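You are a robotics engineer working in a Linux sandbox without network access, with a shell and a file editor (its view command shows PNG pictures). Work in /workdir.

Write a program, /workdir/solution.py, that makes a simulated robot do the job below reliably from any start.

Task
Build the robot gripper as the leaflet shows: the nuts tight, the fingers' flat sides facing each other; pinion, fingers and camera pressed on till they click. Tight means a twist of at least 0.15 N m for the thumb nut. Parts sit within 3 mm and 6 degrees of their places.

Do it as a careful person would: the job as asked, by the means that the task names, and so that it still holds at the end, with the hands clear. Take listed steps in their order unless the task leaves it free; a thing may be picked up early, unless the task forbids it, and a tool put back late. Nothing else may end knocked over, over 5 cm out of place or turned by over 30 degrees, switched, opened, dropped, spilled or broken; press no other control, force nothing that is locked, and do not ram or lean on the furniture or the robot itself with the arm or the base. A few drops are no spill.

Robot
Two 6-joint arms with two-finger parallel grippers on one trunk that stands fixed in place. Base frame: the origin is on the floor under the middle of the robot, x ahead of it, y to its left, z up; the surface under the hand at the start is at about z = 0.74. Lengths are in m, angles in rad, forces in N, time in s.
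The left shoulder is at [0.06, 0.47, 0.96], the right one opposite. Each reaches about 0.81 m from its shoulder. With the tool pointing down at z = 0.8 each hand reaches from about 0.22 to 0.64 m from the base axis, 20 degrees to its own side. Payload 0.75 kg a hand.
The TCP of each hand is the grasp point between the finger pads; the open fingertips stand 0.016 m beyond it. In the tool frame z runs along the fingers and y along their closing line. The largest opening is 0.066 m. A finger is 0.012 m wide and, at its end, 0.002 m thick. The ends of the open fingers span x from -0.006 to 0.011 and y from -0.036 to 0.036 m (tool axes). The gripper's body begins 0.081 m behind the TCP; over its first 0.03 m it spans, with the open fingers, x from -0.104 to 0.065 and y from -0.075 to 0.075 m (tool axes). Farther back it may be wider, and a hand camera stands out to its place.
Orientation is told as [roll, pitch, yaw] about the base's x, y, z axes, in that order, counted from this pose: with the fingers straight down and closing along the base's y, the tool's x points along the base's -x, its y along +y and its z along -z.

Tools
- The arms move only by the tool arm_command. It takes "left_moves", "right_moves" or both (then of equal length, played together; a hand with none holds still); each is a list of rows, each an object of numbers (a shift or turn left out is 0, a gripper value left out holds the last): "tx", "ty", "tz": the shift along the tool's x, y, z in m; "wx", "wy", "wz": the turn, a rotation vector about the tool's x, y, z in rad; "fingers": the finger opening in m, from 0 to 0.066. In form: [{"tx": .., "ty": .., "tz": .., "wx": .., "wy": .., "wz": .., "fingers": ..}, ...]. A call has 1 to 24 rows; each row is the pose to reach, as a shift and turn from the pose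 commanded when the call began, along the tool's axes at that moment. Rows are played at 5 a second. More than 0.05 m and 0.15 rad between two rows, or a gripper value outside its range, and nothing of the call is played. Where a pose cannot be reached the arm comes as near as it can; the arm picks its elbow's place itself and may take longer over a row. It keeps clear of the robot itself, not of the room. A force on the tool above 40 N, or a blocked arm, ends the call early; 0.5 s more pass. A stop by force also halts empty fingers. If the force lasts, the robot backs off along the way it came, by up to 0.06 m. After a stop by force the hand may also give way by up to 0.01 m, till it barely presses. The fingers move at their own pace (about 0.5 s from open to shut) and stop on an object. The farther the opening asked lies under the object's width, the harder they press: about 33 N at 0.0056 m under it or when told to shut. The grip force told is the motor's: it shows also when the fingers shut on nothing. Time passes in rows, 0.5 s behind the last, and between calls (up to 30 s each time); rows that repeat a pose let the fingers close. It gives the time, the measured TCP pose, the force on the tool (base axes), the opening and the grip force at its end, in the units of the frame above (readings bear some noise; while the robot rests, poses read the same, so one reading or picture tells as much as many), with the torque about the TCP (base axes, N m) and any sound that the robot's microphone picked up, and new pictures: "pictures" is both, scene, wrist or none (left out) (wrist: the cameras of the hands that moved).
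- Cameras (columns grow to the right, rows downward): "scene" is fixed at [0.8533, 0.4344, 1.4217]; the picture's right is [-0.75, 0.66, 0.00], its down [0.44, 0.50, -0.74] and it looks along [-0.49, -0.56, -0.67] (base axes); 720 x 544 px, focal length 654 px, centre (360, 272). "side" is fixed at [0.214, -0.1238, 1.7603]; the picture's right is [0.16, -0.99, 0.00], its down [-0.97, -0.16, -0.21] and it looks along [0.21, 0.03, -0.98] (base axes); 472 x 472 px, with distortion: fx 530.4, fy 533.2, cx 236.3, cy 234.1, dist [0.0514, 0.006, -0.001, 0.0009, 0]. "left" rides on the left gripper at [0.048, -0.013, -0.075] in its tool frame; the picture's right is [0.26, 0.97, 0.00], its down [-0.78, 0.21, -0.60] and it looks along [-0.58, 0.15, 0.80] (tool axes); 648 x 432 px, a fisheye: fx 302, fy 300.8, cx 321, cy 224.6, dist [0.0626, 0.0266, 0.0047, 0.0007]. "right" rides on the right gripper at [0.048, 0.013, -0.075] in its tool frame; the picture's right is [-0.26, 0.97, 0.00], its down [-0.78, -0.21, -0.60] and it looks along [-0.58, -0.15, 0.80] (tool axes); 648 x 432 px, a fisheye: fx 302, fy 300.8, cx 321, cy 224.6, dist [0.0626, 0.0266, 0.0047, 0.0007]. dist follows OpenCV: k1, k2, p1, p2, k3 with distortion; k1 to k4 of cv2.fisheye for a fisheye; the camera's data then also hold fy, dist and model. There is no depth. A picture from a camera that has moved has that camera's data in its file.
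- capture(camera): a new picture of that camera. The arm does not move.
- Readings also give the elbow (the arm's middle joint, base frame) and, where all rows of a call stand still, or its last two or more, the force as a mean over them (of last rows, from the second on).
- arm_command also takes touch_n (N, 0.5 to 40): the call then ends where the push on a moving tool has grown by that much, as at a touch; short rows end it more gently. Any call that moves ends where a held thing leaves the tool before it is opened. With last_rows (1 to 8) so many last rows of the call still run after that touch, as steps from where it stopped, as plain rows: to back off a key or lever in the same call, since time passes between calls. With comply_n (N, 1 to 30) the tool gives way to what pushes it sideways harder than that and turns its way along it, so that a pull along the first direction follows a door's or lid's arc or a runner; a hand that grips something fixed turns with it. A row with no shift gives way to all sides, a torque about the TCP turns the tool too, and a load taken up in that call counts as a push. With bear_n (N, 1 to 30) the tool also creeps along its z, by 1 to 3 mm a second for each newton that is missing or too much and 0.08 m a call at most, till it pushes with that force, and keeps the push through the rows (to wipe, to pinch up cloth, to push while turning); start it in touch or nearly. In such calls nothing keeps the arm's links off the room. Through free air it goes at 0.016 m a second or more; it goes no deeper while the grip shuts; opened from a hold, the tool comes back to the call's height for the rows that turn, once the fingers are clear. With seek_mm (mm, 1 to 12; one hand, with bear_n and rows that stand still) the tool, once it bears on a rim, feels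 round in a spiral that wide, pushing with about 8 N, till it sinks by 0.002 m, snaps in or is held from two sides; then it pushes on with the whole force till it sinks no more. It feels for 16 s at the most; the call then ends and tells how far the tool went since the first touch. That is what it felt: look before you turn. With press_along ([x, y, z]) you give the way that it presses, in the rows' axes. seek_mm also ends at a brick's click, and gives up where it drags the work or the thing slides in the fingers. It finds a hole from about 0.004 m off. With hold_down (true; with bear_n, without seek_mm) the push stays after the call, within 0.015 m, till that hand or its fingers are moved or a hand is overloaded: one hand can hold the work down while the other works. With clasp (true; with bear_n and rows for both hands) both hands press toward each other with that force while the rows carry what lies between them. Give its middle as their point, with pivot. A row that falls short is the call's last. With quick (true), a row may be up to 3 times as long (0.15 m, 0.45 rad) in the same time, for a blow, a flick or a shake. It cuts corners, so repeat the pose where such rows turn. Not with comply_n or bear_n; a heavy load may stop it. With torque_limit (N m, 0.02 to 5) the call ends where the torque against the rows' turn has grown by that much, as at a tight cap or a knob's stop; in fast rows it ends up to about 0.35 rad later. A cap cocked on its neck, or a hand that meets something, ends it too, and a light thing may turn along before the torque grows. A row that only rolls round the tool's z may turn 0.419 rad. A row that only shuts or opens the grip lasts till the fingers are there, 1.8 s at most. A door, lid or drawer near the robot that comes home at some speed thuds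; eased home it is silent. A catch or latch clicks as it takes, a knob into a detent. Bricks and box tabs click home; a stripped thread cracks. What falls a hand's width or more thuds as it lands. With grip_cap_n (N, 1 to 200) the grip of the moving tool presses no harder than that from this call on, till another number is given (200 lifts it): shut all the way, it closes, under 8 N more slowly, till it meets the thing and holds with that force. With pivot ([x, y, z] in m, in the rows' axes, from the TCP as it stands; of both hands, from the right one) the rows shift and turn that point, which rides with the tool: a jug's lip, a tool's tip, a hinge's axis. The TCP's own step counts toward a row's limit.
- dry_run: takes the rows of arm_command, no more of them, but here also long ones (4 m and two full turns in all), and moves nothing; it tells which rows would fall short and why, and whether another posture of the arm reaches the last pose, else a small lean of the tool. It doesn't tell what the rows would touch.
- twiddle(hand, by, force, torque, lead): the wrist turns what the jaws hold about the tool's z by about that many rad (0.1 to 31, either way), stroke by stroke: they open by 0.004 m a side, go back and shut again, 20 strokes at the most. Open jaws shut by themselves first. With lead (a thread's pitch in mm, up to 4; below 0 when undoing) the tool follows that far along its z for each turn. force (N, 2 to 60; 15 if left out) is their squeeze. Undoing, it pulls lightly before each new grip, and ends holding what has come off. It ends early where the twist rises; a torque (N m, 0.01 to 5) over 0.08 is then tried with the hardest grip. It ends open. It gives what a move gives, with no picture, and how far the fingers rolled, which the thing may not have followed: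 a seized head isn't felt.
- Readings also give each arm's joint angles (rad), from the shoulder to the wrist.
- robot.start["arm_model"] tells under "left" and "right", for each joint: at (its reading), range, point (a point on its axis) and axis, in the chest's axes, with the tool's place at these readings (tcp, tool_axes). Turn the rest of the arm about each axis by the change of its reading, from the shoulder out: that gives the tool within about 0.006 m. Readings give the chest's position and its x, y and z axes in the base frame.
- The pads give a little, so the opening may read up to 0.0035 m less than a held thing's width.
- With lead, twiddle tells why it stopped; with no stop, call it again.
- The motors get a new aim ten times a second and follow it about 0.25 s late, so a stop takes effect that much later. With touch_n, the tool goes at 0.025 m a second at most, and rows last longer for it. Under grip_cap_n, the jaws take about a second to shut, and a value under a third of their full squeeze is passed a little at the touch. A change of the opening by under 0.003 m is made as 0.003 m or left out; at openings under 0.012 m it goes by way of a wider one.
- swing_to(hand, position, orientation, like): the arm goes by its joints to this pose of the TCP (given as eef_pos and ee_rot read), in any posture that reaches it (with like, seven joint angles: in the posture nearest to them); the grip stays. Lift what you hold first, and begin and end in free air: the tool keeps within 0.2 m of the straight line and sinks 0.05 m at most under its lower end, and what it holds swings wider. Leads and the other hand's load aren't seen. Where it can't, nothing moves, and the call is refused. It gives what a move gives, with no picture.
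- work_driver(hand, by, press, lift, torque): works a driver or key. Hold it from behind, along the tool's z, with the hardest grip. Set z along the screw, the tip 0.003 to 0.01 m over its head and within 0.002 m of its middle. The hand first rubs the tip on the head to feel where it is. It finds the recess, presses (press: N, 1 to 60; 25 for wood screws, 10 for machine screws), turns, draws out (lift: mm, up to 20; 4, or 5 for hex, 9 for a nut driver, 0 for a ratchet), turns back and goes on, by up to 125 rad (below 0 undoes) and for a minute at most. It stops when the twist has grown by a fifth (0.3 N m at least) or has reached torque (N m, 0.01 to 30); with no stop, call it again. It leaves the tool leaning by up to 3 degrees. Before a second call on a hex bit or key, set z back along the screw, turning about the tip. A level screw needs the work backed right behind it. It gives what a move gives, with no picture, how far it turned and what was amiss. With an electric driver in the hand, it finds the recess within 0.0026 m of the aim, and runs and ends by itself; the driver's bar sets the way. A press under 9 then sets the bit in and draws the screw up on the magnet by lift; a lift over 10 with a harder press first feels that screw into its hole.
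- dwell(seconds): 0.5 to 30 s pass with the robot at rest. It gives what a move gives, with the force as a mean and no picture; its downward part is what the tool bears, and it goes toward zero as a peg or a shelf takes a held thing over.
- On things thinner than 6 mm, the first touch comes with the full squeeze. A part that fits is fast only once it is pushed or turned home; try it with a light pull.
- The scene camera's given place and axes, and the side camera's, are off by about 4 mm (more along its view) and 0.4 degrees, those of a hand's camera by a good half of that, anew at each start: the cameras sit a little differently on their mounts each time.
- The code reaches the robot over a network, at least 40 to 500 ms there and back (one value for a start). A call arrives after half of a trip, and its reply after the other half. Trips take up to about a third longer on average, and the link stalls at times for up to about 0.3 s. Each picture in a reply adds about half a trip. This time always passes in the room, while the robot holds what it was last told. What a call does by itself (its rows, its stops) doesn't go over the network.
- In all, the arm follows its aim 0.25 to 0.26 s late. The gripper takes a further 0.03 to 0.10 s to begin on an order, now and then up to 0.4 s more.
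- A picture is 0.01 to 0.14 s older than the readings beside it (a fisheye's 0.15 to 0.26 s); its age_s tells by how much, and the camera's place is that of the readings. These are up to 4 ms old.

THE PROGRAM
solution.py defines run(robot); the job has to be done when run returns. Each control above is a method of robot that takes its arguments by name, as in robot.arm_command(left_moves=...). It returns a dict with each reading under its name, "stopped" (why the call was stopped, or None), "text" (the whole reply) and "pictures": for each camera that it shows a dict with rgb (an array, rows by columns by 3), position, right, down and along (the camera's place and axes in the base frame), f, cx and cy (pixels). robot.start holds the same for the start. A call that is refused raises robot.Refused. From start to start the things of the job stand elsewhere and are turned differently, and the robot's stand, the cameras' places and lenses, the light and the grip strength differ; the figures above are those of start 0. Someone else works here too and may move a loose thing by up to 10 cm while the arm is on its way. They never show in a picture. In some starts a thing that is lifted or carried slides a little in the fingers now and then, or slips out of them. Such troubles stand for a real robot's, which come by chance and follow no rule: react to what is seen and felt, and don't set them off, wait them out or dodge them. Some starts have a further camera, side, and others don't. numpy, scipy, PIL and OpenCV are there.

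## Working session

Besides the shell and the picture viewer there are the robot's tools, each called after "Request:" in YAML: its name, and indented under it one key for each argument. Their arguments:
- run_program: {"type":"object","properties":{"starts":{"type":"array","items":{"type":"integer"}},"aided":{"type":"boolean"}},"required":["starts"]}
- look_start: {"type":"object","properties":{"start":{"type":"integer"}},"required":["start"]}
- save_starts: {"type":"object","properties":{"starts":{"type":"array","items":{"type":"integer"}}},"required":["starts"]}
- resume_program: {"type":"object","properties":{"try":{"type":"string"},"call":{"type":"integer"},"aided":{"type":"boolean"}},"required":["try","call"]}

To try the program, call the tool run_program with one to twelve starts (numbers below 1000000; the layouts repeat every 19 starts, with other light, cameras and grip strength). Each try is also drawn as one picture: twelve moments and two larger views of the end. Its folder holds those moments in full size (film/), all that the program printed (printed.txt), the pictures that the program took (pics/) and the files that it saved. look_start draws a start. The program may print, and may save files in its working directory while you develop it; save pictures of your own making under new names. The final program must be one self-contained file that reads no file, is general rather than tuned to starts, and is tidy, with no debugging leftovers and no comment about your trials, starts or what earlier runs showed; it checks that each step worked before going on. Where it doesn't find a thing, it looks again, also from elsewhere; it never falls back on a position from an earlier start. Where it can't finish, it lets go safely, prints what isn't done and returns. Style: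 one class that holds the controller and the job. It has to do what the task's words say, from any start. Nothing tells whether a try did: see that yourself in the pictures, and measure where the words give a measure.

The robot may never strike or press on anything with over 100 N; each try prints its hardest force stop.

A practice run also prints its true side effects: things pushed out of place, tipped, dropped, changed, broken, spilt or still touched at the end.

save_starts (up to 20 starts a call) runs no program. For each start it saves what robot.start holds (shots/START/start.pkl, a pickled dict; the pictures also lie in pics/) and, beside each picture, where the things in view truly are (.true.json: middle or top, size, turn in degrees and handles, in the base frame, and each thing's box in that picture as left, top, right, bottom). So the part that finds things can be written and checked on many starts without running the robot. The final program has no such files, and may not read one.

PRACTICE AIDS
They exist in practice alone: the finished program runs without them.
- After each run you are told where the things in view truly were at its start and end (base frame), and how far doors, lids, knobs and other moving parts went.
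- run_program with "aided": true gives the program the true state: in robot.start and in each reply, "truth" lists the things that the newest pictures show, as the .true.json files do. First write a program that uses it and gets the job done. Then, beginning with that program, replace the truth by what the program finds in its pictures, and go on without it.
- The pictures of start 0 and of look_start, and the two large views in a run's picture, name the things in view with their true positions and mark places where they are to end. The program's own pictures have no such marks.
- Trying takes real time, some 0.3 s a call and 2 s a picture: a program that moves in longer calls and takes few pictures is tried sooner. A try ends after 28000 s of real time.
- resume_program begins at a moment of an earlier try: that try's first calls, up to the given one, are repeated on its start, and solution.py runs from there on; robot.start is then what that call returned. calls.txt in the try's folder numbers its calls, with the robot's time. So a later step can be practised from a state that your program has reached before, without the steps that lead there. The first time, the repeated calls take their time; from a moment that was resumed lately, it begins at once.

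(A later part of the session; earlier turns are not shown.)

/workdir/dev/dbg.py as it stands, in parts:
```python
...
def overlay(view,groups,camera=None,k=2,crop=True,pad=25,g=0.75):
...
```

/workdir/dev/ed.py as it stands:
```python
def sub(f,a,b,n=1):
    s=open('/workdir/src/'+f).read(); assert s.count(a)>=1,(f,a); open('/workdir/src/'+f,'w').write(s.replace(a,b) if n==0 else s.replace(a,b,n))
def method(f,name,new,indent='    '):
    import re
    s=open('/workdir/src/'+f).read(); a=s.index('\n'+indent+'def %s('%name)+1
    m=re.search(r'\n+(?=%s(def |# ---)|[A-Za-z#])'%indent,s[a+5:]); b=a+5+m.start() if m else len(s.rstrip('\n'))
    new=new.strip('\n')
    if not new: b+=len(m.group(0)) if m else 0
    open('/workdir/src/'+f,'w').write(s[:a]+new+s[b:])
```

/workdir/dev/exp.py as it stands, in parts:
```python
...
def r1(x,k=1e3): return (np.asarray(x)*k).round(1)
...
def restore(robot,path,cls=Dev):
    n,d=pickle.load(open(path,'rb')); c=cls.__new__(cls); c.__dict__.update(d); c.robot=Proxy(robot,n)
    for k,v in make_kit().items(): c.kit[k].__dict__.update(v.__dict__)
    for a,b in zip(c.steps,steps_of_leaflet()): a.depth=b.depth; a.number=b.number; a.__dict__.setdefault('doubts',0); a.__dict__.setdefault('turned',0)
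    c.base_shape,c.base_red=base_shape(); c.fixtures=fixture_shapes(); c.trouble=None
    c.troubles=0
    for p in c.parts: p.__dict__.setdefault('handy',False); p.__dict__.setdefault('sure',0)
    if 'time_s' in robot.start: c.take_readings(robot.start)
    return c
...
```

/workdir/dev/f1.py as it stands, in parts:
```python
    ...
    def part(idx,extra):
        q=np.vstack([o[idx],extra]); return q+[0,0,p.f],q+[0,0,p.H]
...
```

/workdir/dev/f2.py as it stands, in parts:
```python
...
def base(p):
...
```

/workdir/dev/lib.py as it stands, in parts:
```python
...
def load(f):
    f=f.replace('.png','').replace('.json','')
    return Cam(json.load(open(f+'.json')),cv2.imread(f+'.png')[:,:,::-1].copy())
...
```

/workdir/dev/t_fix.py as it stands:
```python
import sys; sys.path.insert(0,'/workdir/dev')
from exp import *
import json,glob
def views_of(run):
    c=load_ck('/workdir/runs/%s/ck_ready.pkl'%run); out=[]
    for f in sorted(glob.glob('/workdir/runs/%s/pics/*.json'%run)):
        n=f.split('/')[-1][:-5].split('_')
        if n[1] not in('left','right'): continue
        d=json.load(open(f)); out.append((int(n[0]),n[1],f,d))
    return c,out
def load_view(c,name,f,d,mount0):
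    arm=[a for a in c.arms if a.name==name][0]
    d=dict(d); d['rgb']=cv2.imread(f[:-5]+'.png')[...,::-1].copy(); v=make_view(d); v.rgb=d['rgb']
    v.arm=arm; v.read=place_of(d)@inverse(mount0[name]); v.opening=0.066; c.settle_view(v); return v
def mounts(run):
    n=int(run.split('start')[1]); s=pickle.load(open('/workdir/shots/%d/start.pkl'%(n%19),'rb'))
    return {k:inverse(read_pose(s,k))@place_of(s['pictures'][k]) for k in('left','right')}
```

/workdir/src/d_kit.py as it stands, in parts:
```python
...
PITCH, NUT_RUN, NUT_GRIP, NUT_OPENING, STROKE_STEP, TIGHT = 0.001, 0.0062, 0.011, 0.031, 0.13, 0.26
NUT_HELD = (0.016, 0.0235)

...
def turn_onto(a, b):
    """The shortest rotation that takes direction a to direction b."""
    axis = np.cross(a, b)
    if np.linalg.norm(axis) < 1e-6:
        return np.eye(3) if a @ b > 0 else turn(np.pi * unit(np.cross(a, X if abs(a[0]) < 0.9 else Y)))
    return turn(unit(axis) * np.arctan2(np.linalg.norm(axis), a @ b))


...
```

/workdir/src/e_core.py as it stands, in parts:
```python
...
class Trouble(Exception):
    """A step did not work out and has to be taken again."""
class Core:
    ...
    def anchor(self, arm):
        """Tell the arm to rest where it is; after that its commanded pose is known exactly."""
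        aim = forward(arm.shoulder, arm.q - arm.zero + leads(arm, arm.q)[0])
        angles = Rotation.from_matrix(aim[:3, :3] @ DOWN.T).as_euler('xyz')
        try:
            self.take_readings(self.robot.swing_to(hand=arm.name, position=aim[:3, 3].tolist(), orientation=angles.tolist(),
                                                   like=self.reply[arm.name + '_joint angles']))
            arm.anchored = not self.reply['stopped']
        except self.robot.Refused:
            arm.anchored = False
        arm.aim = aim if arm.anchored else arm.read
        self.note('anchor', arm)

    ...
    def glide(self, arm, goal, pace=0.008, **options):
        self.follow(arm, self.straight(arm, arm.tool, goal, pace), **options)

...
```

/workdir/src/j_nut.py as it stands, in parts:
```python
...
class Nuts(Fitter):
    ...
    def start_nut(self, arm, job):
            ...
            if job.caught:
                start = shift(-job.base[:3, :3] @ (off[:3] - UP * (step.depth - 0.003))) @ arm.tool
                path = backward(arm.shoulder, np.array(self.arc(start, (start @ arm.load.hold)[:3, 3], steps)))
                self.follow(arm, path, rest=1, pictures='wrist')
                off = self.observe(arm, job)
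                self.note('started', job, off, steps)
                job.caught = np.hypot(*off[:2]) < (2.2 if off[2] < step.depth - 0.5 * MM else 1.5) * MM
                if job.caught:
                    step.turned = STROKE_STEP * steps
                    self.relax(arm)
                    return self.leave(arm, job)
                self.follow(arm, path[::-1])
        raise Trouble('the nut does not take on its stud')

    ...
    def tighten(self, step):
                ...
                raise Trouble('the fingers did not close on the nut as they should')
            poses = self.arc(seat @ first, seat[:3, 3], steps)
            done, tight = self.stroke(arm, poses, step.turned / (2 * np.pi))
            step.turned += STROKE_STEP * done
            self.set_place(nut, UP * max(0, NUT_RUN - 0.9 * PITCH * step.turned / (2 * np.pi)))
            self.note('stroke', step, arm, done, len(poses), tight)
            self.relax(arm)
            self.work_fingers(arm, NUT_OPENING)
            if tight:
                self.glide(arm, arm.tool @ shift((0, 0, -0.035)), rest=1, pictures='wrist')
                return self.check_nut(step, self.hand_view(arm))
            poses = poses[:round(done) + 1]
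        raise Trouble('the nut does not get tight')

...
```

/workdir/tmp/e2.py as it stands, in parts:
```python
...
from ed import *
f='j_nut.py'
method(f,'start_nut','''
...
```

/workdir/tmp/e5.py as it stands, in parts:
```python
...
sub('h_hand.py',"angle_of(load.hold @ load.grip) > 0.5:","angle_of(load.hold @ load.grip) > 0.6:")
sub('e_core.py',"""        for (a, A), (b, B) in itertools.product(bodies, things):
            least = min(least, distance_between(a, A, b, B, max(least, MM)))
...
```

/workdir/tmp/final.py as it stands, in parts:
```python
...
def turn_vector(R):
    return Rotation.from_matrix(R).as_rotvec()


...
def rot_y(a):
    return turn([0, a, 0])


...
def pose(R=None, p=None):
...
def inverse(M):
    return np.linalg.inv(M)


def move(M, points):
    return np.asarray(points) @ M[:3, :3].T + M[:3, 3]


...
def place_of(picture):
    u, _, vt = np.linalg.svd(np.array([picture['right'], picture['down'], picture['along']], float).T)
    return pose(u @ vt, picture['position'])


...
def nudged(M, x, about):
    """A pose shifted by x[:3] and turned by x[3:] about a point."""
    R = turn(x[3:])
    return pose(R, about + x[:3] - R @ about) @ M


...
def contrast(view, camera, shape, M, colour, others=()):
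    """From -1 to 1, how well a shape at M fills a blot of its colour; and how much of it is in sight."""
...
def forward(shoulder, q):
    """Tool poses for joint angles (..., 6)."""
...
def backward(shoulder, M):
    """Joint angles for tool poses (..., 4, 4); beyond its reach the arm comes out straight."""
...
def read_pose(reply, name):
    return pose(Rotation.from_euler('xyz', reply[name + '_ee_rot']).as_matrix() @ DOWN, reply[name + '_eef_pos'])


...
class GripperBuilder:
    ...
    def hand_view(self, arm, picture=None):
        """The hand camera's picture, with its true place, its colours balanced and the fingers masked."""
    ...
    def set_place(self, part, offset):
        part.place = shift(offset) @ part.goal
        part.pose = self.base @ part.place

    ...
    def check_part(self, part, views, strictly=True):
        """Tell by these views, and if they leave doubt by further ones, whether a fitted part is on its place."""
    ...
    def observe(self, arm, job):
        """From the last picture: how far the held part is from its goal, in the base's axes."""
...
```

```bash
cd /workdir; cp -r src tmp/src_042; cat dev/ed.py; cat dev/off.py | head -60; sed -n '/^def steps_of_leaflet/,/^def /p' src/d_kit.py; sed -n '/^def make_kit/,/^def steps/p' src/d_kit.py | tail -60
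```

```text
def sub(f,a,b,n=1):
    s=open('/workdir/src/'+f).read(); assert s.count(a)>=1,(f,a); open('/workdir/src/'+f,'w').write(s.replace(a,b) if n==0 else s.replace(a,b,n))
def method(f,name,new,indent='    '):
    import re
    s=open('/workdir/src/'+f).read(); a=s.index('\n'+indent+'def %s('%name)+1
    m=re.search(r'\n+(?=%s(def |# ---)|[A-Za-z#])'%indent,s[a+5:]); b=a+5+m.start() if m else len(s.rstrip('\n'))
    new=new.strip('\n')
    if not new: b+=len(m.group(0)) if m else 0
    open('/workdir/src/'+f,'w').write(s[:a]+new+s[b:])
"""offline calibration of a run without checkpoints, from its pictures"""
import sys; sys.path.insert(0,'/workdir/dev')
from t_fix import *
class Off(Top):
    def note(s,*a): pass
    def pic(s,n):
        f=glob.glob('/workdir/runs/%s/pics/%03d_*.json'%(s.run_,n))[0]; name=f[:-5].split('_')[-1]; d=json.load(open(f)); d['rgb']=cv2.imread(f[:-5]+'.png')[...,::-1].copy()
        arm=[a for a in s.arms if a.name==name][0]; read=place_of(d)@inverse(s.told[name])
        s.reply=dict(s.reply); s.reply[name+'_eef_pos']=read[:3,3]; s.reply[name+'_ee_rot']=Rotation.from_matrix(read[:3,:3]@DOWN.T).as_euler('xyz'); s.reply['pictures']={name:d}
        s.take_readings(s.reply); return arm
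    def view(s,n,opening=0.066):
        arm=s.pic(n); arm.opening=opening; v=s.hand_view(arm); v.rgb=s.reply['pictures'][arm.name]['rgb']; return v
    def look_from(s,arm,tool,**k):
        v=s.view(s.queue.pop(0)); assert v.arm is arm; return v
    def base_candidates(s): yield s.spot
def offline(run,spot):
    f='/workdir/tmp/off_%s.pkl'%run; n=int(run.split('start')[1])
    R=Rec(start=pickle.load(open('/workdir/shots/%d/start.pkl'%n,'rb'))); c=Off(R); c.run_=run; c.told={a.name:a.mount for a in c.arms}
    c.numbers=sorted(int(os.path.basename(f).split('_')[0]) for f in glob.glob('/workdir/runs/%s/pics/*.json'%run) if '000_' not in f and ('left' in f or 'right' in f))
    c.queue=list(c.numbers); c.spot=np.array(spot)
    if os.path.exists(f): c.arms,c.base,c.queue=pickle.load(open(f,'rb'))
    else: c.calibrate(); pickle.dump((c.arms,c.base,c.queue),open(f,'wb'))
    return c
def build_to(c,k):
    for st in c.steps[:k]:
        p=Rec(kind=c.kit[st.name],goal=st.place,step=st,failures=0,shunned=[],handy=True); st.part=p; st.done=True; c.parts.append(p); c.set_place(p,np.zeros(3))
def steps_of_leaflet():
    """The leaflet's steps: the kind of part, its pose in the base's axes, how deep it goes on (mm), and its slider.

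    A slider is a rack with its finger and pad; it is free to move along the track."""
    half = rot_z(np.pi)
    steps = [('servo', None, (0, -11, 6), 12, 0), ('track', None, (0, 0, 42), 26.4, 0), ('pinion', None, (0, 0, 51), 5.6, 0),
             ('rack', None, (0, -42, 46), 11, -1), ('rack', half, (0, 42, 46), 11, 1),
             ('keeper', None, (22.5, 0, 57), 11.4, 0), ('keeper', None, (-22.5, 0, 57), 11.4, 0)]
    steps += [('nut', None, (x, y, 61.5), 6.9, 0) for x, y in STUDS]
    steps += [('finger', half, (0, -32, 65), 10, -1), ('finger', None, (0, 32, 65), 10, 1),
              ('pad', None, (0, -27.5, 113.2), 16.3, -1), ('pad', None, (0, 27.5, 113.2), 16.3, 1),
              ('camera', None, (-49, 0, 8.5), 11.5, 0)]
    return [Rec(number=number, name=name, place=pose(R, np.array(p) * MM), depth=depth * MM, slider=slider,
                part=None, done=False, doubts=0, turned=0) for number, (name, R, p, depth, slider) in enumerate(steps)]
    return turn(unit(axis) * np.arctan2(np.linalg.norm(axis), a @ b))


def laid(shape, R, xy, floor):
    """The pose of a shape turned by R, with its middle over xy, that just touches a floor."""
    return pose(R, np.r_[xy - (R @ shape.middle)[:2], floor - (shape.corners @ R[2]).min()])


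def postures(kind, ups, steps):
    """Rotations that bring each of these directions up, at so many headings; of alike ones only one."""
    out = []
    for up in ups:
        same = int((kind.alike[:, :3, :3] @ up @ up > 0.9999).sum())
        out += [rot_z(2 * np.pi * i / steps) @ turn_onto(up, UP) for i in range(max(1, steps // same))]
    return out


def distance_between(a, A, b, B, reach=0.02):
    """The distance between two shapes at poses A and B (negative inside each other), counted up to a reach."""
    least = reach
    if np.linalg.norm(move(A, a.middle) - move(B, b.middle)) < a.radius + b.radius + reach:
        D = inverse(A) @ B
        for shape, points in ((a, move(D, b.points)), (b, move(inverse(D), a.points))):
            points = points[((points > shape.low - least) & (points < shape.high + least)).all(1)]
            if len(points):
                least = min(least, -depth_in(shape, points).max())
    return least


def grips_of(kind):
    """All ways to hold a part: the tool's pose in the part's axes, the part's width there, and a cost."""
    if kind.grips is None:
        found = []
        for (point, line, width, cost), sign, a in itertools.product(kind.holds, (1, -1), np.radians(np.arange(0, 360, 7.5))):
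            z = turn(line * a) @ (X if line[2] else -UP)
            R = np.stack([np.cross(sign * line, z), sign * line, z], 1)
            grip = pose(R, np.array(point) * MM - R @ PADS)
            if distance_between(PALM, grip, kind.hull, np.eye(4)) > 3 * MM and all(
                    distance_between(JAW, grip @ N, kind.hull, np.eye(4), 0.002) > 0.3 * MM for N in jaw_poses((width + 2) * MM)):
                turns = kind.alike[:12] if kind.round and not line[2] else [np.eye(4)]
                found += [(N @ grip, width * MM, cost) for N in turns]
        poses, widths, costs = map(np.array, zip(*found))
        kind.grips = Rec(poses=poses, widths=widths, costs=costs.astype(np.float32))
    return kind.grips


def slanted(tools, slant):
    """Tool poses turned about their finger pads by a slant: angles about the upright and about their own x and y."""
    at_pads = tools @ pose(rot_x(slant[1]) @ rot_y(slant[2]), PADS)
    at_pads[..., :3, :3] = rot_z(slant[0]) @ at_pads[..., :3, :3]
    return at_pads @ shift(-PADS)


def unlike(kind, A, B):
    """The angle between two poses of a part, short of the turns that leave its outline alike."""
    traces = np.einsum('ij,nji->n', A[:3, :3].T @ B[:3, :3], kind.looks_alike[:, :3, :3])
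    return float(np.arccos(np.clip((traces.max() - 1) / 2, -1, 1)))


def steps_of_leaflet():
```

```bash
cd /workdir; cat > dev/t_padhold.py <<'E'
import sys; sys.path.insert(0,'/workdir/dev')
from off import *
import re
class T(Top):
    def note(s,*a): pass
def picture(run,n,name):
    f='/workdir/runs/%s/pics/%03d_%s.json'%(run,n,name)
    if not os.path.exists(f): return None
    d=json.load(open(f)); d['rgb']=cv2.imread(f[:-5]+'.png')[...,::-1].copy(); return d
def cases(runs):
    for run in runs:
        for k in (13,14):
            f='/workdir/runs/%s/ck_held%d.pkl'%(run,k)
            if os.path.exists(f): yield run,k,f
if __name__=='__main__':
  for run,k,f in cases(sys.argv[1:]):
    c=restore(Rec(start={},Refused=Exception),f,T); arm=[a for a in c.arms if a.load][0]; n=c.robot.n
    print(run,k,n,sorted(os.listdir('/workdir/runs/%s/pics'%run))[-4:])
E
python dev/t_padhold.py 042_start78; grep -E "ck held1[34]" runs/042_start78/log.txt; ls runs/042_start78/pics | grep json | awk -F_ '$1>=570 && $1<=590' | tr '\n' ' '
```

```text
042_start78 13 626 ['781_right.json', '781_right.png', '782_right.json', '782_right.png']
042_start78 14 671 ['781_right.json', '781_right.png', '782_right.json', '782_right.png']
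[580 1595] ck held13 580
[626 1722] ck held13 626
[671 1825] ck held14 671
```

```bash
cd /workdir; ls runs/042_start78/pics | grep json | awk -F_ '$1>=560 && $1<=680' | tr '\n' ' '; echo; sed -n '570,584p' runs/042_start78/calls.txt; cat runs/042_start78/pics/650_right.json 2>/dev/null| head -c 600
```

```text
595_right.json 596_right.json 598_right.json 602_right.json 604_right.json 605_right.json 606_right.json 610_right.json 613_right.json 614_right.json 616_right.json 619_right.json 620_right.json 621_right.json 622_right.json 627_right.json 630_right.json 631_right.json 632_right.json 633_right.json 641_right.json 642_right.json 643_right.json 644_right.json 645_right.json 646_right.json 647_right.json 648_right.json 652_right.json 653_right.json 658_right.json 659_right.json 660_right.json 665_right.json 666_right.json 667_right.json 668_right.json 669_right.json 671_right.json 672_right.json 673_right.json 674_right.json 675_right.json 676_right.json 677_right.json 680_right.json 
570 1566.7 s arm_command
571 1571.8 s arm_command
572 1576.8 s arm_command
573 1583.5 s arm_command
574 1585.5 s arm_command
575 1587.2 s arm_command
576 1588.9 s arm_command
577 1590.5 s arm_command
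578 1592.2 s arm_command
579 1593.3 s arm_command
580 1595.2 s arm_command
581 1598.8 s arm_command
582 1601.8 s arm_command
583 1605.6 s arm_command
584 1609.2 s arm_command
```

```bash
cd /workdir; cat > /tmp/t11.py <<'E'
import sys; sys.path.insert(0,'/workdir/dev')
from t_padhold import *
run='042_start78'
c=restore(Rec(start={},Refused=Exception),'/workdir/runs/%s/ck_done12.pkl'%run,T); arm=c.arms[0]; kind=c.kit['pad']; shape=kind.shape
told=inverse(read_pose(pickle.load(open('/workdir/shots/2/start.pkl','rb')),'right'))@place_of(pickle.load(open('/workdir/shots/2/start.pkl','rb'))['pictures']['right'])
ims=[]
for n in (641,642,643,644):
    d=picture(run,n,'right'); arm.read=place_of(d)@inverse(told); arm.opening=0.0109
    v=c.hand_view(arm,d); v.rgb=d['rgb']
    R=rot_y(np.pi)@rot_y(0); out=[]
    for x,z,a in itertools.product((0,-0.003,0.003),(0,-0.004,0.004),(0,-0.15,0.15,-0.3,0.3,-0.45,0.45)):
        Rr=rot_y(a)@R; g=pose(Rr,PADS+(x,0,z)-Rr@(0,0,0.011))
        f=fit([(shape,np.eye(4))],g,[(v,arm.mount)],(0.004,0.0006,0.002,0.02,0.06,0.02),(7,5,3,2,1.5,1,1),None,[])
        k=contrast(v,arm.mount,shape,f.pose,kind.colour)
        out.append((f.support,k.inside,k.outside,r1(move(f.pose,shape.middle)-PADS),r1(turn_vector(f.pose[:3,:3]@R.T),57.3),f))
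    out.sort(key=lambda o:-o[0]); seen=[]
    for o in out:
        if all(np.linalg.norm(o[3]-s[3])>0.8 or abs(o[4][1]-s[4][1])>3 for s in seen):
            seen.append(o); print(n,'%.2f in %.2f out %.2f'%o[:3],o[3],o[4])
            if len(seen)<3: ims.append(cv2.resize(overlay(v,[[(shape,o[5].pose)]],arm.mount),(320,400)))
        if len(seen)>4: break
cv2.imwrite('/workdir/tmp/a.png',np.vstack([np.hstack(ims[:4]),np.hstack(ims[4:])])[...,::-1])
E
python /tmp/t11.py
```

```text
641 0.55 in 0.84 out -0.99 [ 2.2  0.7 -3.8] [ 1.1 -7.6  0.9]
641 0.54 in 0.85 out -0.95 [ 0.6  0.7 -0.8] [ 1.5 -3.6  0.1]
641 0.54 in 0.92 out -0.13 [-2.7  0.1  2.6] [  0.7 -11.5  -0. ]
641 0.53 in 0.87 out -0.89 [-1.9 -0.   3.6] [0.4 2.9 0.8]
641 0.52 in 0.85 out -0.97 [ 1.4  0.8 -2.1] [ 1.7 -5.8 -0.3]
642 0.56 in 0.83 out -0.96 [ 2.1  0.6 -3.5] [ 1.2 -7.3  0.9]
642 0.52 in 0.91 out -0.14 [-3.   0.   3.1] [  0.4 -11.   -0. ]
642 0.52 in 0.90 out -0.21 [-0.1  0.5 -2.2] [  1.1 -16.1   0.9]
642 0.51 in 0.86 out -0.38 [ 3.2  0.9 -3.2] [  1.7 -14.6   0.4]
642 0.50 in 0.83 out -0.36 [2.1 0.5 0.3] [  1.4 -26.   -0.4]
643 0.57 in 0.94 out 0.34 [-0.1  0.7 -1.5] [  1.1 -27.6   0.3]
643 0.53 in 0.80 out -0.91 [ 2.4  0.8 -4.1] [ 1.  -7.9  0.9]
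643 0.52 in 0.85 out -0.32 [ 2.6  1.  -2.2] [  1.5 -14.6   0.2]
643 0.52 in 0.78 out -0.90 [ 1.4  0.5 -2.1] [ 0.9 -3.9  1.2]
643 0.52 in 0.82 out -0.29 [ 1.9  0.8 -0.2] [  1.4 -12.1   0.2]
644 0.55 in 0.77 out -0.62 [ 2.2  0.7 -3.6] [ 1.  -7.1  1.4]
644 0.53 in 0.95 out 0.26 [-0.5  0.5 -0.4] [  0.9 -27.6   0.3]
644 0.51 in 0.83 out -0.16 [-3.3  0.   3.6] [  0.2 -11.    0. ]
644 0.50 in 0.62 out -0.78 [ 4.5  1.2 -4.9] [ 0.4 17.7  0.3]
644 0.50 in 0.74 out 0.14 [3.1 0.1 3.9] [  0.9 -20.    0.4]
```

View /workdir/tmp/a.png

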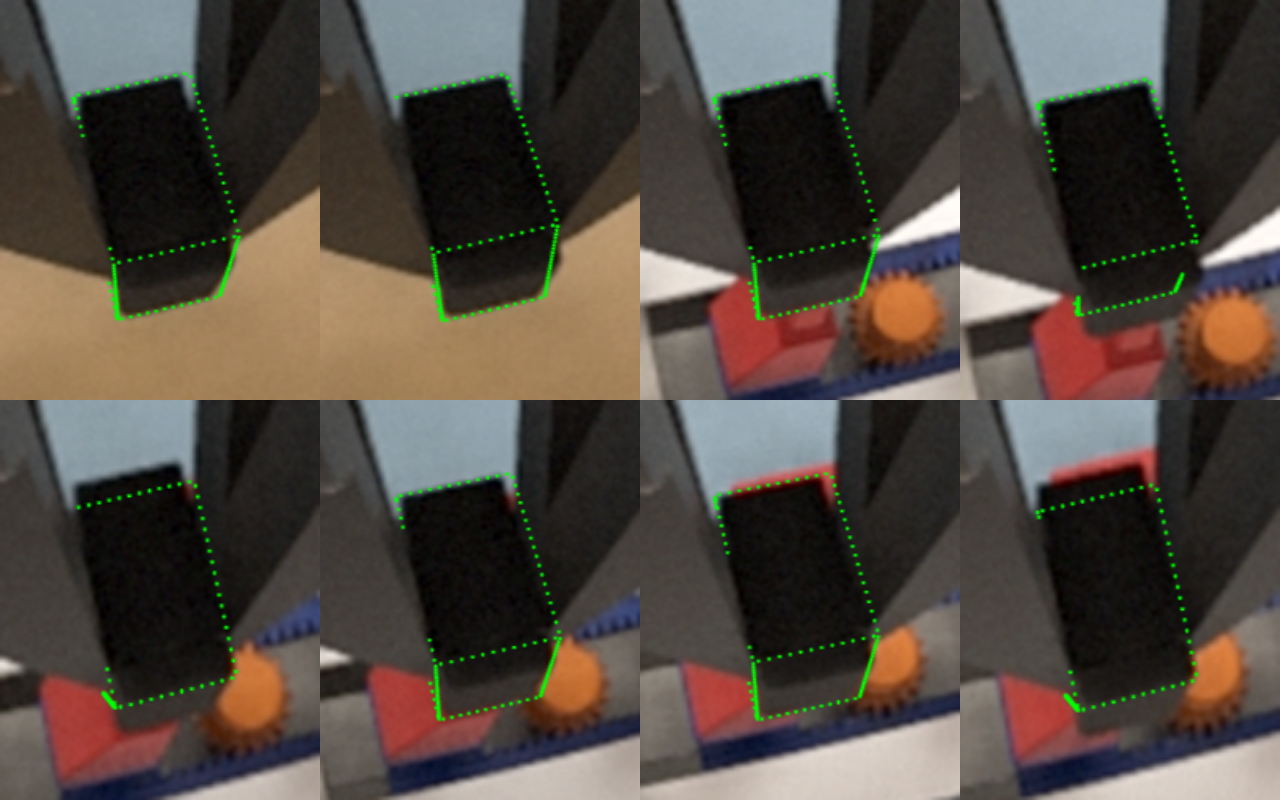

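```bash
cd /workdir; cat > /tmp/t12.py <<'E'
import sys; sys.path.insert(0,'/workdir/dev')
from t_padhold import *
runs=sorted(os.path.basename(r) for r in glob.glob('/workdir/runs/040_*')+glob.glob('/workdir/runs/042_*'))
for run,k,f in cases(runs):
    c=restore(Rec(start={},Refused=Exception),f,T); arm=[a for a in c.arms if a.load][0]; n=c.robot.n; load=arm.load; kind=load.kind; shape=kind.shape
    J=[x for m in range(n-3,n+100) for x in glob.glob(os.path.dirname(f)+'/pics/%03d_%s.json'%(m,arm.name))]
    dist=lambda x:np.linalg.norm(json.load(open(x))['position']-move(arm.read,arm.mount[:3,3]))
    j=min(J,key=dist); d=json.load(open(j)); d['rgb']=cv2.imread(j[:-5]+'.png')[...,::-1].copy()
    v=c.hand_view(arm,d); B=[(shape,np.eye(4))]; S=[(v,arm.mount)]; spread=(0.002,0.0003,0.001,0.01,0.03,0.01)
    f0=fit(B,load.hold,S,spread,(1.5,1,1),None,[]); k0=contrast(v,arm.mount,shape,f0.pose,kind.colour)
    L=open('/workdir/runs/%s/log.txt'%run).read().split('ck held%d %d'%(k,n))[1]; L=re.split('DONE|TROUBLE',L)[0]
    print(run,k,'w %.0f'%(load.width*1e3),'sup %.2f in %.2f out %.2f'%(f0.support,k0.inside,k0.outside),'landings',len(re.findall('TRY',L)),'d %.1f'%(dist(j)*1e3),r1(move(f0.pose,shape.middle)-PADS),flush=True)
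E
python /tmp/t12.py
```

```text
040_start50 13 w 18 sup 0.62 in 0.86 out -0.98 landings 2 d 2.7 [-0.3  0.5 -0.9]
040_start50 14 w 18 sup 0.65 in 0.83 out -0.98 landings 4 d 3.1 [ 0.6 -0.4 -1.3]
040_start51 13 w 18 sup 0.59 in 0.86 out -0.99 landings 2 d 3.1 [-1.  -0.1  0.3]
040_start51 14 w 18 sup 0.55 in 0.84 out -0.99 landings 2 d 3.3 [-1.   0.1  0.1]
040_start58 13 w 18 sup 0.57 in 0.84 out -0.98 landings 2 d 1.8 [-1.7 -0.   0.7]
040_start58 14 w 18 sup 0.57 in 0.86 out -0.99 landings 2 d 1.7 [ 0.4  0.3 -0.7]
040_start59 13 w 18 sup 0.63 in 0.85 out -0.99 landings 2 d 4.0 [-0.8  0.1  1.1]
040_start59 14 w 18 sup 0.50 in 0.88 out -0.99 landings 2 d 3.6 [-1.1  0.6 -0.4]
040_start60 13 w 18 sup 0.63 in 0.87 out -0.99 landings 2 d 4.4 [-0.5  0.1 -0.6]
040_start60 14 w 18 sup 0.66 in 0.87 out -0.99 landings 3 d 4.5 [ 1.2  0.4 -1.5]
040_start62 13 w 18 sup 0.67 in 0.86 out -0.99 landings 2 d 3.3 [-0.5  0.2  0.6]
040_start62 14 w 18 sup 0.68 in 0.85 out -0.99 landings 2 d 3.3 [-0.1  0.1  0. ]
040_start64 13 w 18 sup 0.66 in 0.85 out -0.99 landings 2 d 5.4 [-0.9 -0.1  0.8]
040_start64 14 w 18 sup 0.03 in -0.78 out -0.25 landings 2 d 3.4 [0.3 0.  0. ]
040_start65 13 w 18 sup 0.61 in 0.85 out -0.99 landings 3 d 2.6 [-0.4  0.4  0.1]
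040_start67 13 w 18 sup 0.70 in 0.91 out -0.99 landings 3 d 3.1 [-0.5 -0.2 -1.1]
040_start67 14 w 18 sup 0.73 in 0.91 out -0.98 landings 2 d 3.3 [-0.8 -0.3  2.5]
040_start68 13 w 18 sup 0.07 in -0.71 out -0.27 landings 2 d 2.6 [ 0.4 -0.1 -0.9]
040_start68 14 w 18 sup 0.53 in 0.95 out -0.97 landings 3 d 3.1 [ 0.6 -0.5 -1.9]
040_start74 13 w 18 sup 0.63 in 0.82 out -0.99 landings 2 d 2.1 [0.8 0.2 0.8]
040_start74 14 w 18 sup 0.55 in 0.87 out -0.99 landings 5 d 5.0 [-0.7 -0.3  0.6]
040_start93 13 w 18 sup 0.61 in 0.85 out -0.99 landings 2 d 2.1 [1.8 0.2 2.4]
040_start93 14 w 18 sup 0.62 in 0.86 out -0.99 landings 17 d 2.1 [0.3 0.2 0.9]
042_start103 13 w 18 sup 0.49 in 0.78 out -0.99 landings 5 d 1.9 [-1.   0.6  0.5]
042_start103 14 w 18 sup 0.03 in -0.76 out -0.31 landings 4 d 2.0 [ 0.5  0.1 -0.4]
042_start112 13 w 18 sup 0.66 in 0.84 out -0.95 landings 2 d 1.7 [1.4 0.2 2.7]
042_start112 14 w 18 sup 0.70 in 0.85 out -0.98 landings 2 d 2.5 [-2.3 -0.2  5.4]
042_start69 13 w 18 sup 0.70 in 0.84 out -0.98 landings 2 d 4.9 [-0.3  0.5  0.2]
042_start69 14 w 18 sup 0.62 in 0.83 out -0.99 landings 2 d 5.0 [ 0.4 -0.1 -1.3]
042_start76 13 w 18 sup 0.09 in -0.83 out -0.23 landings 2 d 1.7 [-4.4 -0.1  1.9]
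042_start76 14 w 18 sup 0.56 in 0.81 out -0.99 landings 3 d 3.2 [0.5 0.  1. ]
042_start78 13 w 18 sup 0.63 in 0.88 out -0.99 landings 2 d 4.4 [0.6 0.3 1.4]
042_start78 14 w 18 sup 0.57 in 0.84 out -0.99 landings 2 d 4.6 [-0.9  0.3 -0.9]
042_start79 13 w 18 sup 0.67 in 0.87 out -0.99 landings 2 d 4.1 [0.  0.3 0.9]
042_start79 14 w 18 sup 0.66 in 0.84 out -0.98 landings 4 d 4.6 [-0.3  0.3 -3.2]
042_start82 13 w 18 sup 0.68 in 0.89 out -0.99 landings 3 d 4.5 [-0.6  0.2  0.8]
042_start82 14 w 18 sup 0.68 in 0.85 out -0.98 landings 2 d 4.7 [ 0.6  0.4 -0.4]
042_start83 13 w 18 sup 0.58 in 0.82 out -0.99 landings 7 d 3.0 [-0.7  0.1  1.5]
042_start83 14 w 18 sup 0.52 in 0.86 out -0.99 landings 2 d 3.0 [-0.2  0.4  0.1]
042_start84 13 w 18 sup 0.64 in 0.85 out -0.99 landings 3 d 5.2 [-0.9 -0.1  0.8]
042_start84 14 w 18 sup 0.60 in 0.85 out -0.99 landings 2 d 5.0 [-0.5  0.1  0.7]
042_start86 13 w 18 sup 0.70 in 0.88 out -0.99 landings 3 d 2.2 [-1.5 -0.3  0.5]
042_start86 14 w 18 sup 0.66 in 0.85 out -0.98 landings 3 d 2.2 [-1.2 -0.6  1.7]
042_start89 13 w 18 sup 0.66 in 0.86 out -0.99 landings 2 d 2.2 [0.  0.1 0.7]
042_start89 14 w 18 sup 0.66 in 0.85 out -0.99 landings 2 d 2.3 [0.2 0.2 1.1]
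042_start91 13 w 18 sup 0.63 in 0.83 out -0.99 landings 3 d 3.2 [-0.4  0.7  0.9]
042_start91 14 w 18 sup 0.69 in 0.82 out -0.99 landings 16 d 3.7 [-1.3  0.1 -0.2]
```

```bash
cd /workdir; cat > /tmp/t13.py <<'E'
import glob,re
for f in sorted(glob.glob('runs/03[5-9]_*/log.txt')+glob.glob('runs/04[02]_*/log.txt')):
    T=open(f).read()
    for m in re.finditer(r'MOVE pad (\w+) final (\[[^\]]*\]).* w (\d+) (.*)',T):
        L=T[m.end():]; e=re.search('DONE|TROUBLE.*',L); 
        if not e: continue
        n=len(re.findall('TRY',L[:e.start()]))
        if m.group(3)!='18' or n>8: print(f.split('/')[1],m.group(1),m.group(2),'w',m.group(3),m.group(4),n,e.group(0))
E
python /tmp/t13.py; grep -n "name='pad'" -A4 src/d_kit.py; sed -n '/kinds = \[/,/^def turn_onto/p' src/d_kit.py | tail -32
```

```text
035_start1 right [15, 15] w 18 [ 0.  0. 11.] 45 TROUBLE the pad does not go on
037_start30 left [23, 22] w 18 [ 0.  0. 11.] 20 TROUBLE the pad does not go on
040_start60 right [15, 15] w 18 [ 0.  0. 11.] 20 TROUBLE the pad does not go on
040_start74 right [53, 38] w 18 [ 0.  3. 11.] 20 TROUBLE the pad does not go on
040_start74 right [53, 38] w 18 [ 0.  3. 11.] 20 TROUBLE the pad does not go on
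040_start74 right [53, 38] w 18 [ 0.  3. 11.] 20 TROUBLE the pad does not go on
040_start93 right [30, 30] w 18 [ 0.  0. 11.] 17 DONE
042_start78 right [8, 8] w 12 [ 0.  0. 11.] 20 TROUBLE the pad does not go on
042_start91 right [30, 30] w 18 [ 0.  0. 11.] 20 TROUBLE the pad does not go on
042_start91 right [30, 30] w 18 [ 0.  0. 11.] 20 TROUBLE the pad does not go on
042_start91 right [30, 30] w 18 [ 0.  0. 11.] 16 DONE
101:        Rec(name='pad', colours=('black',) + dark, count=2, alike=half,
102-            holds=[((0, 0, z), line, width, cost + abs(z - 11) / 15) for z in (6, 11, 16)
103-                   for line, width, cost in ((X, 18, 0), (Y, 12, 0.2))]
104-            + [((0, y, 11), X, 18, cost) for y, cost in ((-3, 0.5), (3, 0.5), (-5, 1), (5, 1))] + [((0, 0, 11), UP, 22, 1.5)]),
105-        Rec(name='camera', colours=dark, count=1, alike=half,
def at_rest(kind, M):
    return (kind.ups @ M[2, :3]).max() > 0.995


def footing(kind, R, ways):
    """How far a part that rests turned by R can be tilted toward each of some level directions before it topples."""
    corners = (kind.core.corners - kind.centre) @ R.T
    low = corners[:, 2].min()
    return np.arctan2((corners[corners[:, 2] < low + 0.05 * MM] @ ways.T).max(0), -low)


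def tipped(kind, M, grips):
    """For each grip, a pose on one edge from which a part tips to its rest at M, and that keeps the hand more upright."""
    shape, fingers = kind.shape, (M @ grips)[:, :3, 2]
    ways = unit(fingers * (1, 1, 0))
    angles = np.clip(np.arccos(np.clip(-fingers[:, 2], -1, 1)) - 0.5, 0, 0.55 * np.maximum(footing(kind, M[:3, :3], ways), 0))
    poses = np.tile(M, (len(grips), 1, 1))
    poses[:, :3, :3] = Rotation.from_rotvec(np.cross(UP, ways) * angles[:, None]).as_matrix() @ M[:3, :3]
    poses[:, :2, 3] = (move(M, shape.middle) - poses[:, :3, :3] @ shape.middle)[:, :2]
    poses[:, 2, 3] = move(M, shape.corners)[:, 2].min() - (poses[:, 2, :3] @ shape.corners.T).min(1)
    return poses


def distinct(kind, ups, angle):
    kept = []
    for up in ups:
        if all((kind.alike[:, :3, :3] @ up @ other).max() < np.cos(angle) for other in kept):
            kept.append(up)
    return kept


def turn_onto(a, b):
```

```bash
cd /workdir; cat > /tmp/e1.py <<'E'
import sys; sys.path.insert(0,'/workdir/dev')
from ed import *
sub('e_core.py','''        """Tell the arm to rest where it is; after that its commanded pose is known exactly."""
''','''        """Tell the arm to rest where it is; after that its commanded pose is known exactly, and the other arm's is not."""
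        for other in self.arms:
            other.anchored = False
''')
sub('e_core.py','''        except self.robot.Refused:
            arm.anchored = False
        arm.aim''','''        except self.robot.Refused:
            pass
        arm.aim''')
sub('d_kit.py','((X, 18, 0), (Y, 12, 0.2))','((X, 18, 0), (Y, 12, 1))')
sub('d_kit.py','doubts=0, turned=0)','doubts=0, turned=0, firm_at=None)')
sub('j_nut.py','''            if tight:
                self.glide(arm, arm.tool''','''            if tight and self.has_seated(step):
                self.glide(arm, arm.tool''')
sub('j_nut.py','''                    step.turned = STROKE_STEP * steps
''','''                    step.turned, step.firm_at = STROKE_STEP * steps, None
''')
method('j_nut.py','check_nut','''
    def has_seated(self, step):
        """A firm twist counts if it first comes at the end of the thread, or if a new grip meets it again at once."""
        before, step.firm_at = step.firm_at, step.turned
        return step.turned > FULL_RUN if before is None else step.turned - before < 0.7

    def check_nut(self, step, view):
        """A nut that takes a firm twist is tight only if it has come down on the keeper, by sight and by its turns."""
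        known = step.part.place[2, 3] - step.part.goal[2, 3]
        self.set_place(step.part, np.zeros(3))
        signs = [self.check_part(step.part, [view]), step.turned > FULL_RUN]
        if not (all(signs) if step.doubts < 2 else any(signs)):
            step.doubts += 1
            self.set_place(step.part, UP * max(known, 2 * MM))
            raise Trouble('the nut has not come down')
''')
sub('d_kit.py','NUT_HELD = (0.016, 0.0235)','NUT_HELD, FULL_RUN = (0.016, 0.0235), 0.93 * 2 * np.pi * NUT_RUN / PITCH')
E
python /tmp/e1.py; sed -i "s/a.__dict__.setdefault('turned',0)/a.__dict__.setdefault('turned',0); a.__dict__.setdefault('firm_at',None)/" dev/exp.py
cat > dev/t_level.py <<'E'
import sys; sys.path.insert(0,'/workdir/dev')
from t_padhold import *
def replay(run,k,count,leak):
    f='/workdir/runs/%s/ck_held%d.pkl'%(run,k)
    c=restore(Rec(start={},Refused=Exception),f,T); arm=[a for a in c.arms if a.load][0]; n=c.robot.n; job=arm.load.job
    J=[x for m in range(n-3,n+100) for x in glob.glob(os.path.dirname(f)+'/pics/%03d_%s.json'%(m,arm.name))]
    dist=lambda x:np.linalg.norm(json.load(open(x))['position']-move(arm.read,arm.mount[:3,3]))
    j=[x for x in J if dist(x)<min(map(dist,J))+0.002][-1]; told=inverse(arm.read)@place_of(json.load(open(j))); out=[]
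    for x in J[J.index(j)+1:][:count]:
        d=json.load(open(x)); d['rgb']=cv2.imread(x[:-5]+'.png')[...,::-1].copy()
        arm.read=place_of(d)@inverse(told); arm.q=backward(arm.shoulder,arm.read)+arm.zero; arm.tool=forward(arm.shoulder,arm.q); c.reply['pictures']={arm.name:d}
        M=job.base; job.base=nudged(M,np.r_[0,0,0,leak*turn_vector(turn_onto(M[:3,2],UP))],move(M,UP*0.06))
        off=c.observe(arm,job); out.append(np.r_[r1(off[:3]-UP*job.step.depth),r1(turn_vector(job.base[:3,:3]@c.base[:3,:3].T),57.3)[:2]])
    return np.array(out)
if __name__=='__main__':
    for a in sys.argv[1:]:
        run,k,count=a.split(':'); R=[replay(run,int(k),int(count),leak) for leak in (0,0.5,1)]; print(a)
        for rows in zip(*R): print('   '+' | '.join(' '.join('%5.1f'%x for x in r) for r in rows))
E
python dev/t_level.py 042_start91:15:21 040_start93:14:18 042_start83:13:8 042_start79:14:5 042_start79:15:3 042_start79:7:4 042_start79:1:3
```

```text
042_start91:15:21
     3.2  -1.1  19.7   0.1  -0.8 |   3.2  -1.1  19.7   0.1  -0.8 |   3.2  -1.1  19.7   0.1  -0.8
     4.1  -2.0   9.6  -0.3  -1.1 |   4.2  -2.0   9.5  -0.3  -0.9 |   4.6  -2.0   9.4  -0.1  -0.3
    -2.7  -1.4   0.2  -0.1  -1.5 |  -1.3  -1.4  -0.6  -0.1   0.0 |  -1.3  -1.4  -0.7  -0.0   0.1
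    -1.6  -1.1  -0.3  -0.2  -1.5 |   0.0  -1.0  -1.4   0.1   0.4 |   0.0  -1.0  -1.4   0.0   0.4
    -1.8  -0.3  -0.8  -0.1  -1.8 |  -0.1  -0.3  -1.9   0.0   0.3 |  -0.2  -0.3  -1.9   0.0   0.2
     3.1   0.9   0.9  -0.3  -1.6 |   3.5   0.9   0.7  -0.3  -1.2 |   3.5   0.9   0.7  -0.3  -1.2
     2.3   0.3   0.8  -0.3  -1.7 |   4.1   0.4  -0.2  -0.1   0.5 |   4.1   0.3  -0.2  -0.1   0.5
    -1.7  -0.8  -0.5  -0.1  -1.7 |  -0.1  -0.7  -1.6   0.1   0.4 |  -0.1  -0.7  -1.6   0.1   0.3
    -2.0  -0.5  -0.5  -0.1  -2.3 |  -0.1  -0.5  -1.8   0.1   0.2 |  -0.1  -0.5  -1.7   0.1   0.2
     2.6   0.9   0.8  -0.2  -1.7 |   4.0   0.9   0.1  -0.1   0.1 |   4.0   0.9   0.1  -0.1   0.1
    -2.7   0.1  -1.5  -0.2  -3.1 |  -0.0   0.1  -3.3   0.1   0.3 |  -0.0   0.1  -3.3   0.1   0.3
    -2.7  -0.2  -0.4  -0.2  -3.3 |   0.1  -0.2  -2.2   0.0   0.3 |   0.1  -0.2  -2.2   0.1   0.3
     0.6   1.4   1.3  -0.3  -3.0 |   3.0   1.4  -0.1  -0.1   0.1 |   3.0   1.4  -0.1  -0.1   0.1
     1.6   0.8   1.2  -0.2  -2.8 |   3.8   0.8  -0.1  -0.1   0.1 |   3.8   0.8  -0.1  -0.1   0.1
     1.5   0.2   1.1  -0.3  -2.8 |   3.9   0.2  -0.2  -0.2   0.0 |   3.9   0.2  -0.2  -0.2   0.1
    -4.0   0.0  -1.4  -0.2  -4.0 |  -0.7   0.1  -3.6   0.1   0.2 |  -0.7   0.1  -3.6   0.1   0.2
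     0.3  -0.2   1.1  -0.3  -3.0 |   2.8  -0.2  -0.3  -0.1   0.2 |   2.8  -0.2  -0.3  -0.1   0.1
    -4.4  -0.0  -0.9  -0.2  -4.3 |  -0.9  -0.0  -3.3   0.1   0.2 |  -0.9  -0.0  -3.3   0.1   0.2
    -5.0   0.1  -0.8  -0.2  -5.0 |  -0.9   0.2  -3.7   0.2   0.3 |  -0.9   0.2  -3.7   0.2   0.2
     2.0   1.2   1.5  -0.3  -3.9 |   5.1   1.2  -0.3  -0.2   0.1 |   5.1   1.3  -0.3  -0.2   0.1
    -0.4   2.3   1.5  -0.3  -3.9 |   2.7   2.3  -0.5  -0.1   0.1 |   2.7   2.3  -0.5  -0.1   0.1
040_start93:14:18
    -1.0   1.7  16.1  -0.1  -0.5 |  -1.0   1.7  16.1  -0.1  -0.5 |  -1.0   1.7  16.1  -0.1  -0.5
    -0.7   0.5   8.8  -0.1  -0.7 |  -0.8   0.6   8.8  -0.1  -0.6 |  -0.9   0.6   8.8  -0.1  -0.5
     2.1   0.3  -0.9  -0.1  -1.1 |   2.0   0.3  -0.8  -0.1  -0.9 |   1.8   0.4  -0.8  -0.1  -0.8
     2.4   0.2  -1.3  -0.1  -1.0 |   2.1   2.1  -1.3  -0.1  -0.8 |   2.1   2.1  -1.2  -0.1  -0.8
    -1.8   0.8  -1.4  -0.1  -1.3 |  -2.0   0.9  -1.3  -0.0  -1.0 |  -2.1   0.9  -1.3  -0.0  -0.9
    -0.4  -1.2  -1.1  -0.1  -1.4 |  -0.6  -1.2  -0.9  -0.1  -1.0 |  -0.7  -1.2  -0.8  -0.1  -0.8
    -0.3  -1.1   0.1   0.0  -1.2 |  -0.5  -1.2   0.2   0.1  -1.0 |  -0.6  -1.1   0.2   0.1  -0.8
    -1.7   0.8   0.0  -0.2  -1.5 |  -1.9   0.8   0.1  -0.1  -1.3 |  -2.1   0.8   0.2  -0.1  -1.1
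    -0.5  -1.8   0.3  -0.2  -1.5 |  -0.7  -1.9   0.4  -0.2  -1.2 |  -0.9  -1.8   0.4  -0.1  -1.1
    -1.6  -7.3  -8.4  -0.2  -1.6 |  -1.7  -7.2  -8.3  -0.2  -1.3 |  -1.7  -7.0  -8.2  -0.1  -1.0
     1.2  -0.1   0.2  -0.0  -1.4 |   0.8  -0.4   0.3  -0.0  -1.2 |   0.5  -0.5   0.3  -0.0  -0.9
     0.3   0.0   0.1  -0.0  -1.6 |   0.1   0.0   0.2  -0.1  -1.3 |  -0.2  -0.0   0.2  -0.0  -1.0
     0.6  -1.1   0.2  -0.1  -1.7 |   0.2  -1.3   0.3  -0.1  -1.3 |  -0.1  -1.4   0.4  -0.1  -0.9
     0.0  -0.6   0.1  -0.0  -1.4 |  -0.3  -0.7   0.2  -0.0  -1.0 |  -0.4  -0.7   0.3  -0.0  -0.9
     0.8  -0.2   0.1  -0.0  -1.6 |   0.5  -0.1   0.3  -0.0  -1.1 |   0.3  -0.0   0.3   0.0  -0.9
    -2.6   0.5   0.1  -0.2  -1.7 |  -2.9   0.4   0.2  -0.2  -1.3 |  -3.1   0.4   0.3  -0.2  -1.1
    -1.9   1.5  -0.3  -0.3  -1.8 |  -2.3   1.6  -0.2  -0.2  -1.4 |  -2.7   1.6  -0.1  -0.2  -1.0
    -0.7   1.9  -7.1  -0.2  -2.0 |  -1.0   1.7  -7.1  -0.2  -1.6 |  -1.2   1.5  -7.0  -0.2  -1.4
042_start83:13:8
    -2.5  -1.9  17.3  -0.3   0.1 |  -2.5  -1.9  17.3  -0.3   0.1 |  -2.5  -1.9  17.3  -0.3   0.1
    -0.7  -1.1   8.0  -0.2   0.0 |  -0.7  -1.1   8.0  -0.2   0.0 |  -0.7  -1.1   8.0  -0.2   0.0
     1.1   0.2  -0.7  -0.3   0.1 |   1.1   0.2  -0.7  -0.3   0.1 |   1.1   0.2  -0.7  -0.3   0.1
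     0.7   0.0  -1.0  -0.3   0.1 |   0.7   0.0  -1.0  -0.3   0.1 |   0.7  -0.0  -1.0  -0.3   0.1
     0.5   2.2   1.0  -0.1   0.0 |   0.5   2.2   1.0  -0.1   0.0 |   0.5   2.2   1.0  -0.1   0.0
     0.1  -0.1  -0.9  -0.2   0.1 |   0.1  -0.1  -0.9  -0.2   0.1 |   0.1  -0.1  -0.9  -0.2   0.1
     0.4   1.2   0.3  -0.2   0.0 |   0.4   1.2   0.3  -0.2   0.0 |   0.4   1.2   0.3  -0.2   0.0
    -0.2  -0.4  -3.1  -0.1  -0.0 |  -0.2  -0.4  -3.1  -0.1  -0.0 |  -0.2  -0.4  -3.1  -0.1  -0.0
042_start79:14:5
    -2.2   3.4  16.0   0.2   0.5 |  -2.2   3.4  16.0   0.2   0.5 |  -2.2   3.4  16.0   0.2   0.5
    -1.3   0.4   0.1   0.3   1.1 |  -1.2   0.4   0.1   0.3   0.9 |  -1.1   0.3   0.1   0.3   0.8
    -1.1   0.1   6.8   0.4   1.1 |  -0.9   0.1   6.7   0.4   0.9 |  -0.7   0.1   6.6   0.3   0.5
    -1.5   1.5  -1.1   0.3   1.2 |  -1.4   1.6  -1.2   0.3   0.9 |  -1.2   1.6  -1.2   0.2   0.7
    -0.8   0.9  -1.2   0.4   1.3 |  -0.6   0.7  -1.3   0.3   0.9 |  -0.5   0.6  -1.4   0.3   0.6
042_start79:15:3
    -1.5  -0.4  17.7   0.4  -0.1 |  -1.5  -0.4  17.7   0.4  -0.1 |  -1.5  -0.4  17.7   0.4  -0.1
    -0.7   0.5   7.8   0.3  -0.3 |  -0.7   0.5   7.8   0.3  -0.3 |  -0.7   0.5   7.8   0.3  -0.3
     0.7   0.7  -3.3   0.4  -0.1 |   0.7   0.7  -3.3   0.4  -0.1 |   0.7   0.7  -3.3   0.4  -0.1
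042_start79:7:4
    -0.9  -1.1  17.0  -0.1  -0.7 |  -0.9  -1.1  17.0  -0.1  -0.7 |  -0.9  -1.1  17.0  -0.1  -0.7
     0.0   0.9   5.9  -0.0  -0.9 |   0.0   0.9   5.9  -0.0  -0.9 |   0.0   0.9   5.9  -0.0  -0.8
    -0.2   0.3  -1.0  -0.2   0.3 |  -0.2   0.3  -0.9  -0.2   0.3 |  -0.2   0.3  -0.9  -0.2   0.4
     0.3   0.1  -2.0   0.5   1.0 |   0.3   0.1  -2.0   0.5   0.9 |   0.3   0.1  -2.0   0.5   0.9
042_start79:1:3
     0.5   0.3  15.4   0.0   0.0 |   0.5   0.3  15.4   0.0   0.0 |   0.5   0.3  15.4   0.0   0.0
    -1.2   0.9   5.9   0.0   0.0 |  -1.2   0.9   5.9   0.0   0.0 |  -1.2   0.9   5.9   0.0   0.0
    -0.1  -0.1  -6.3   0.0   0.0 |  -0.1  -0.1  -6.3   0.0   0.0 |  -0.1  -0.1  -6.3   0.0   0.0
```

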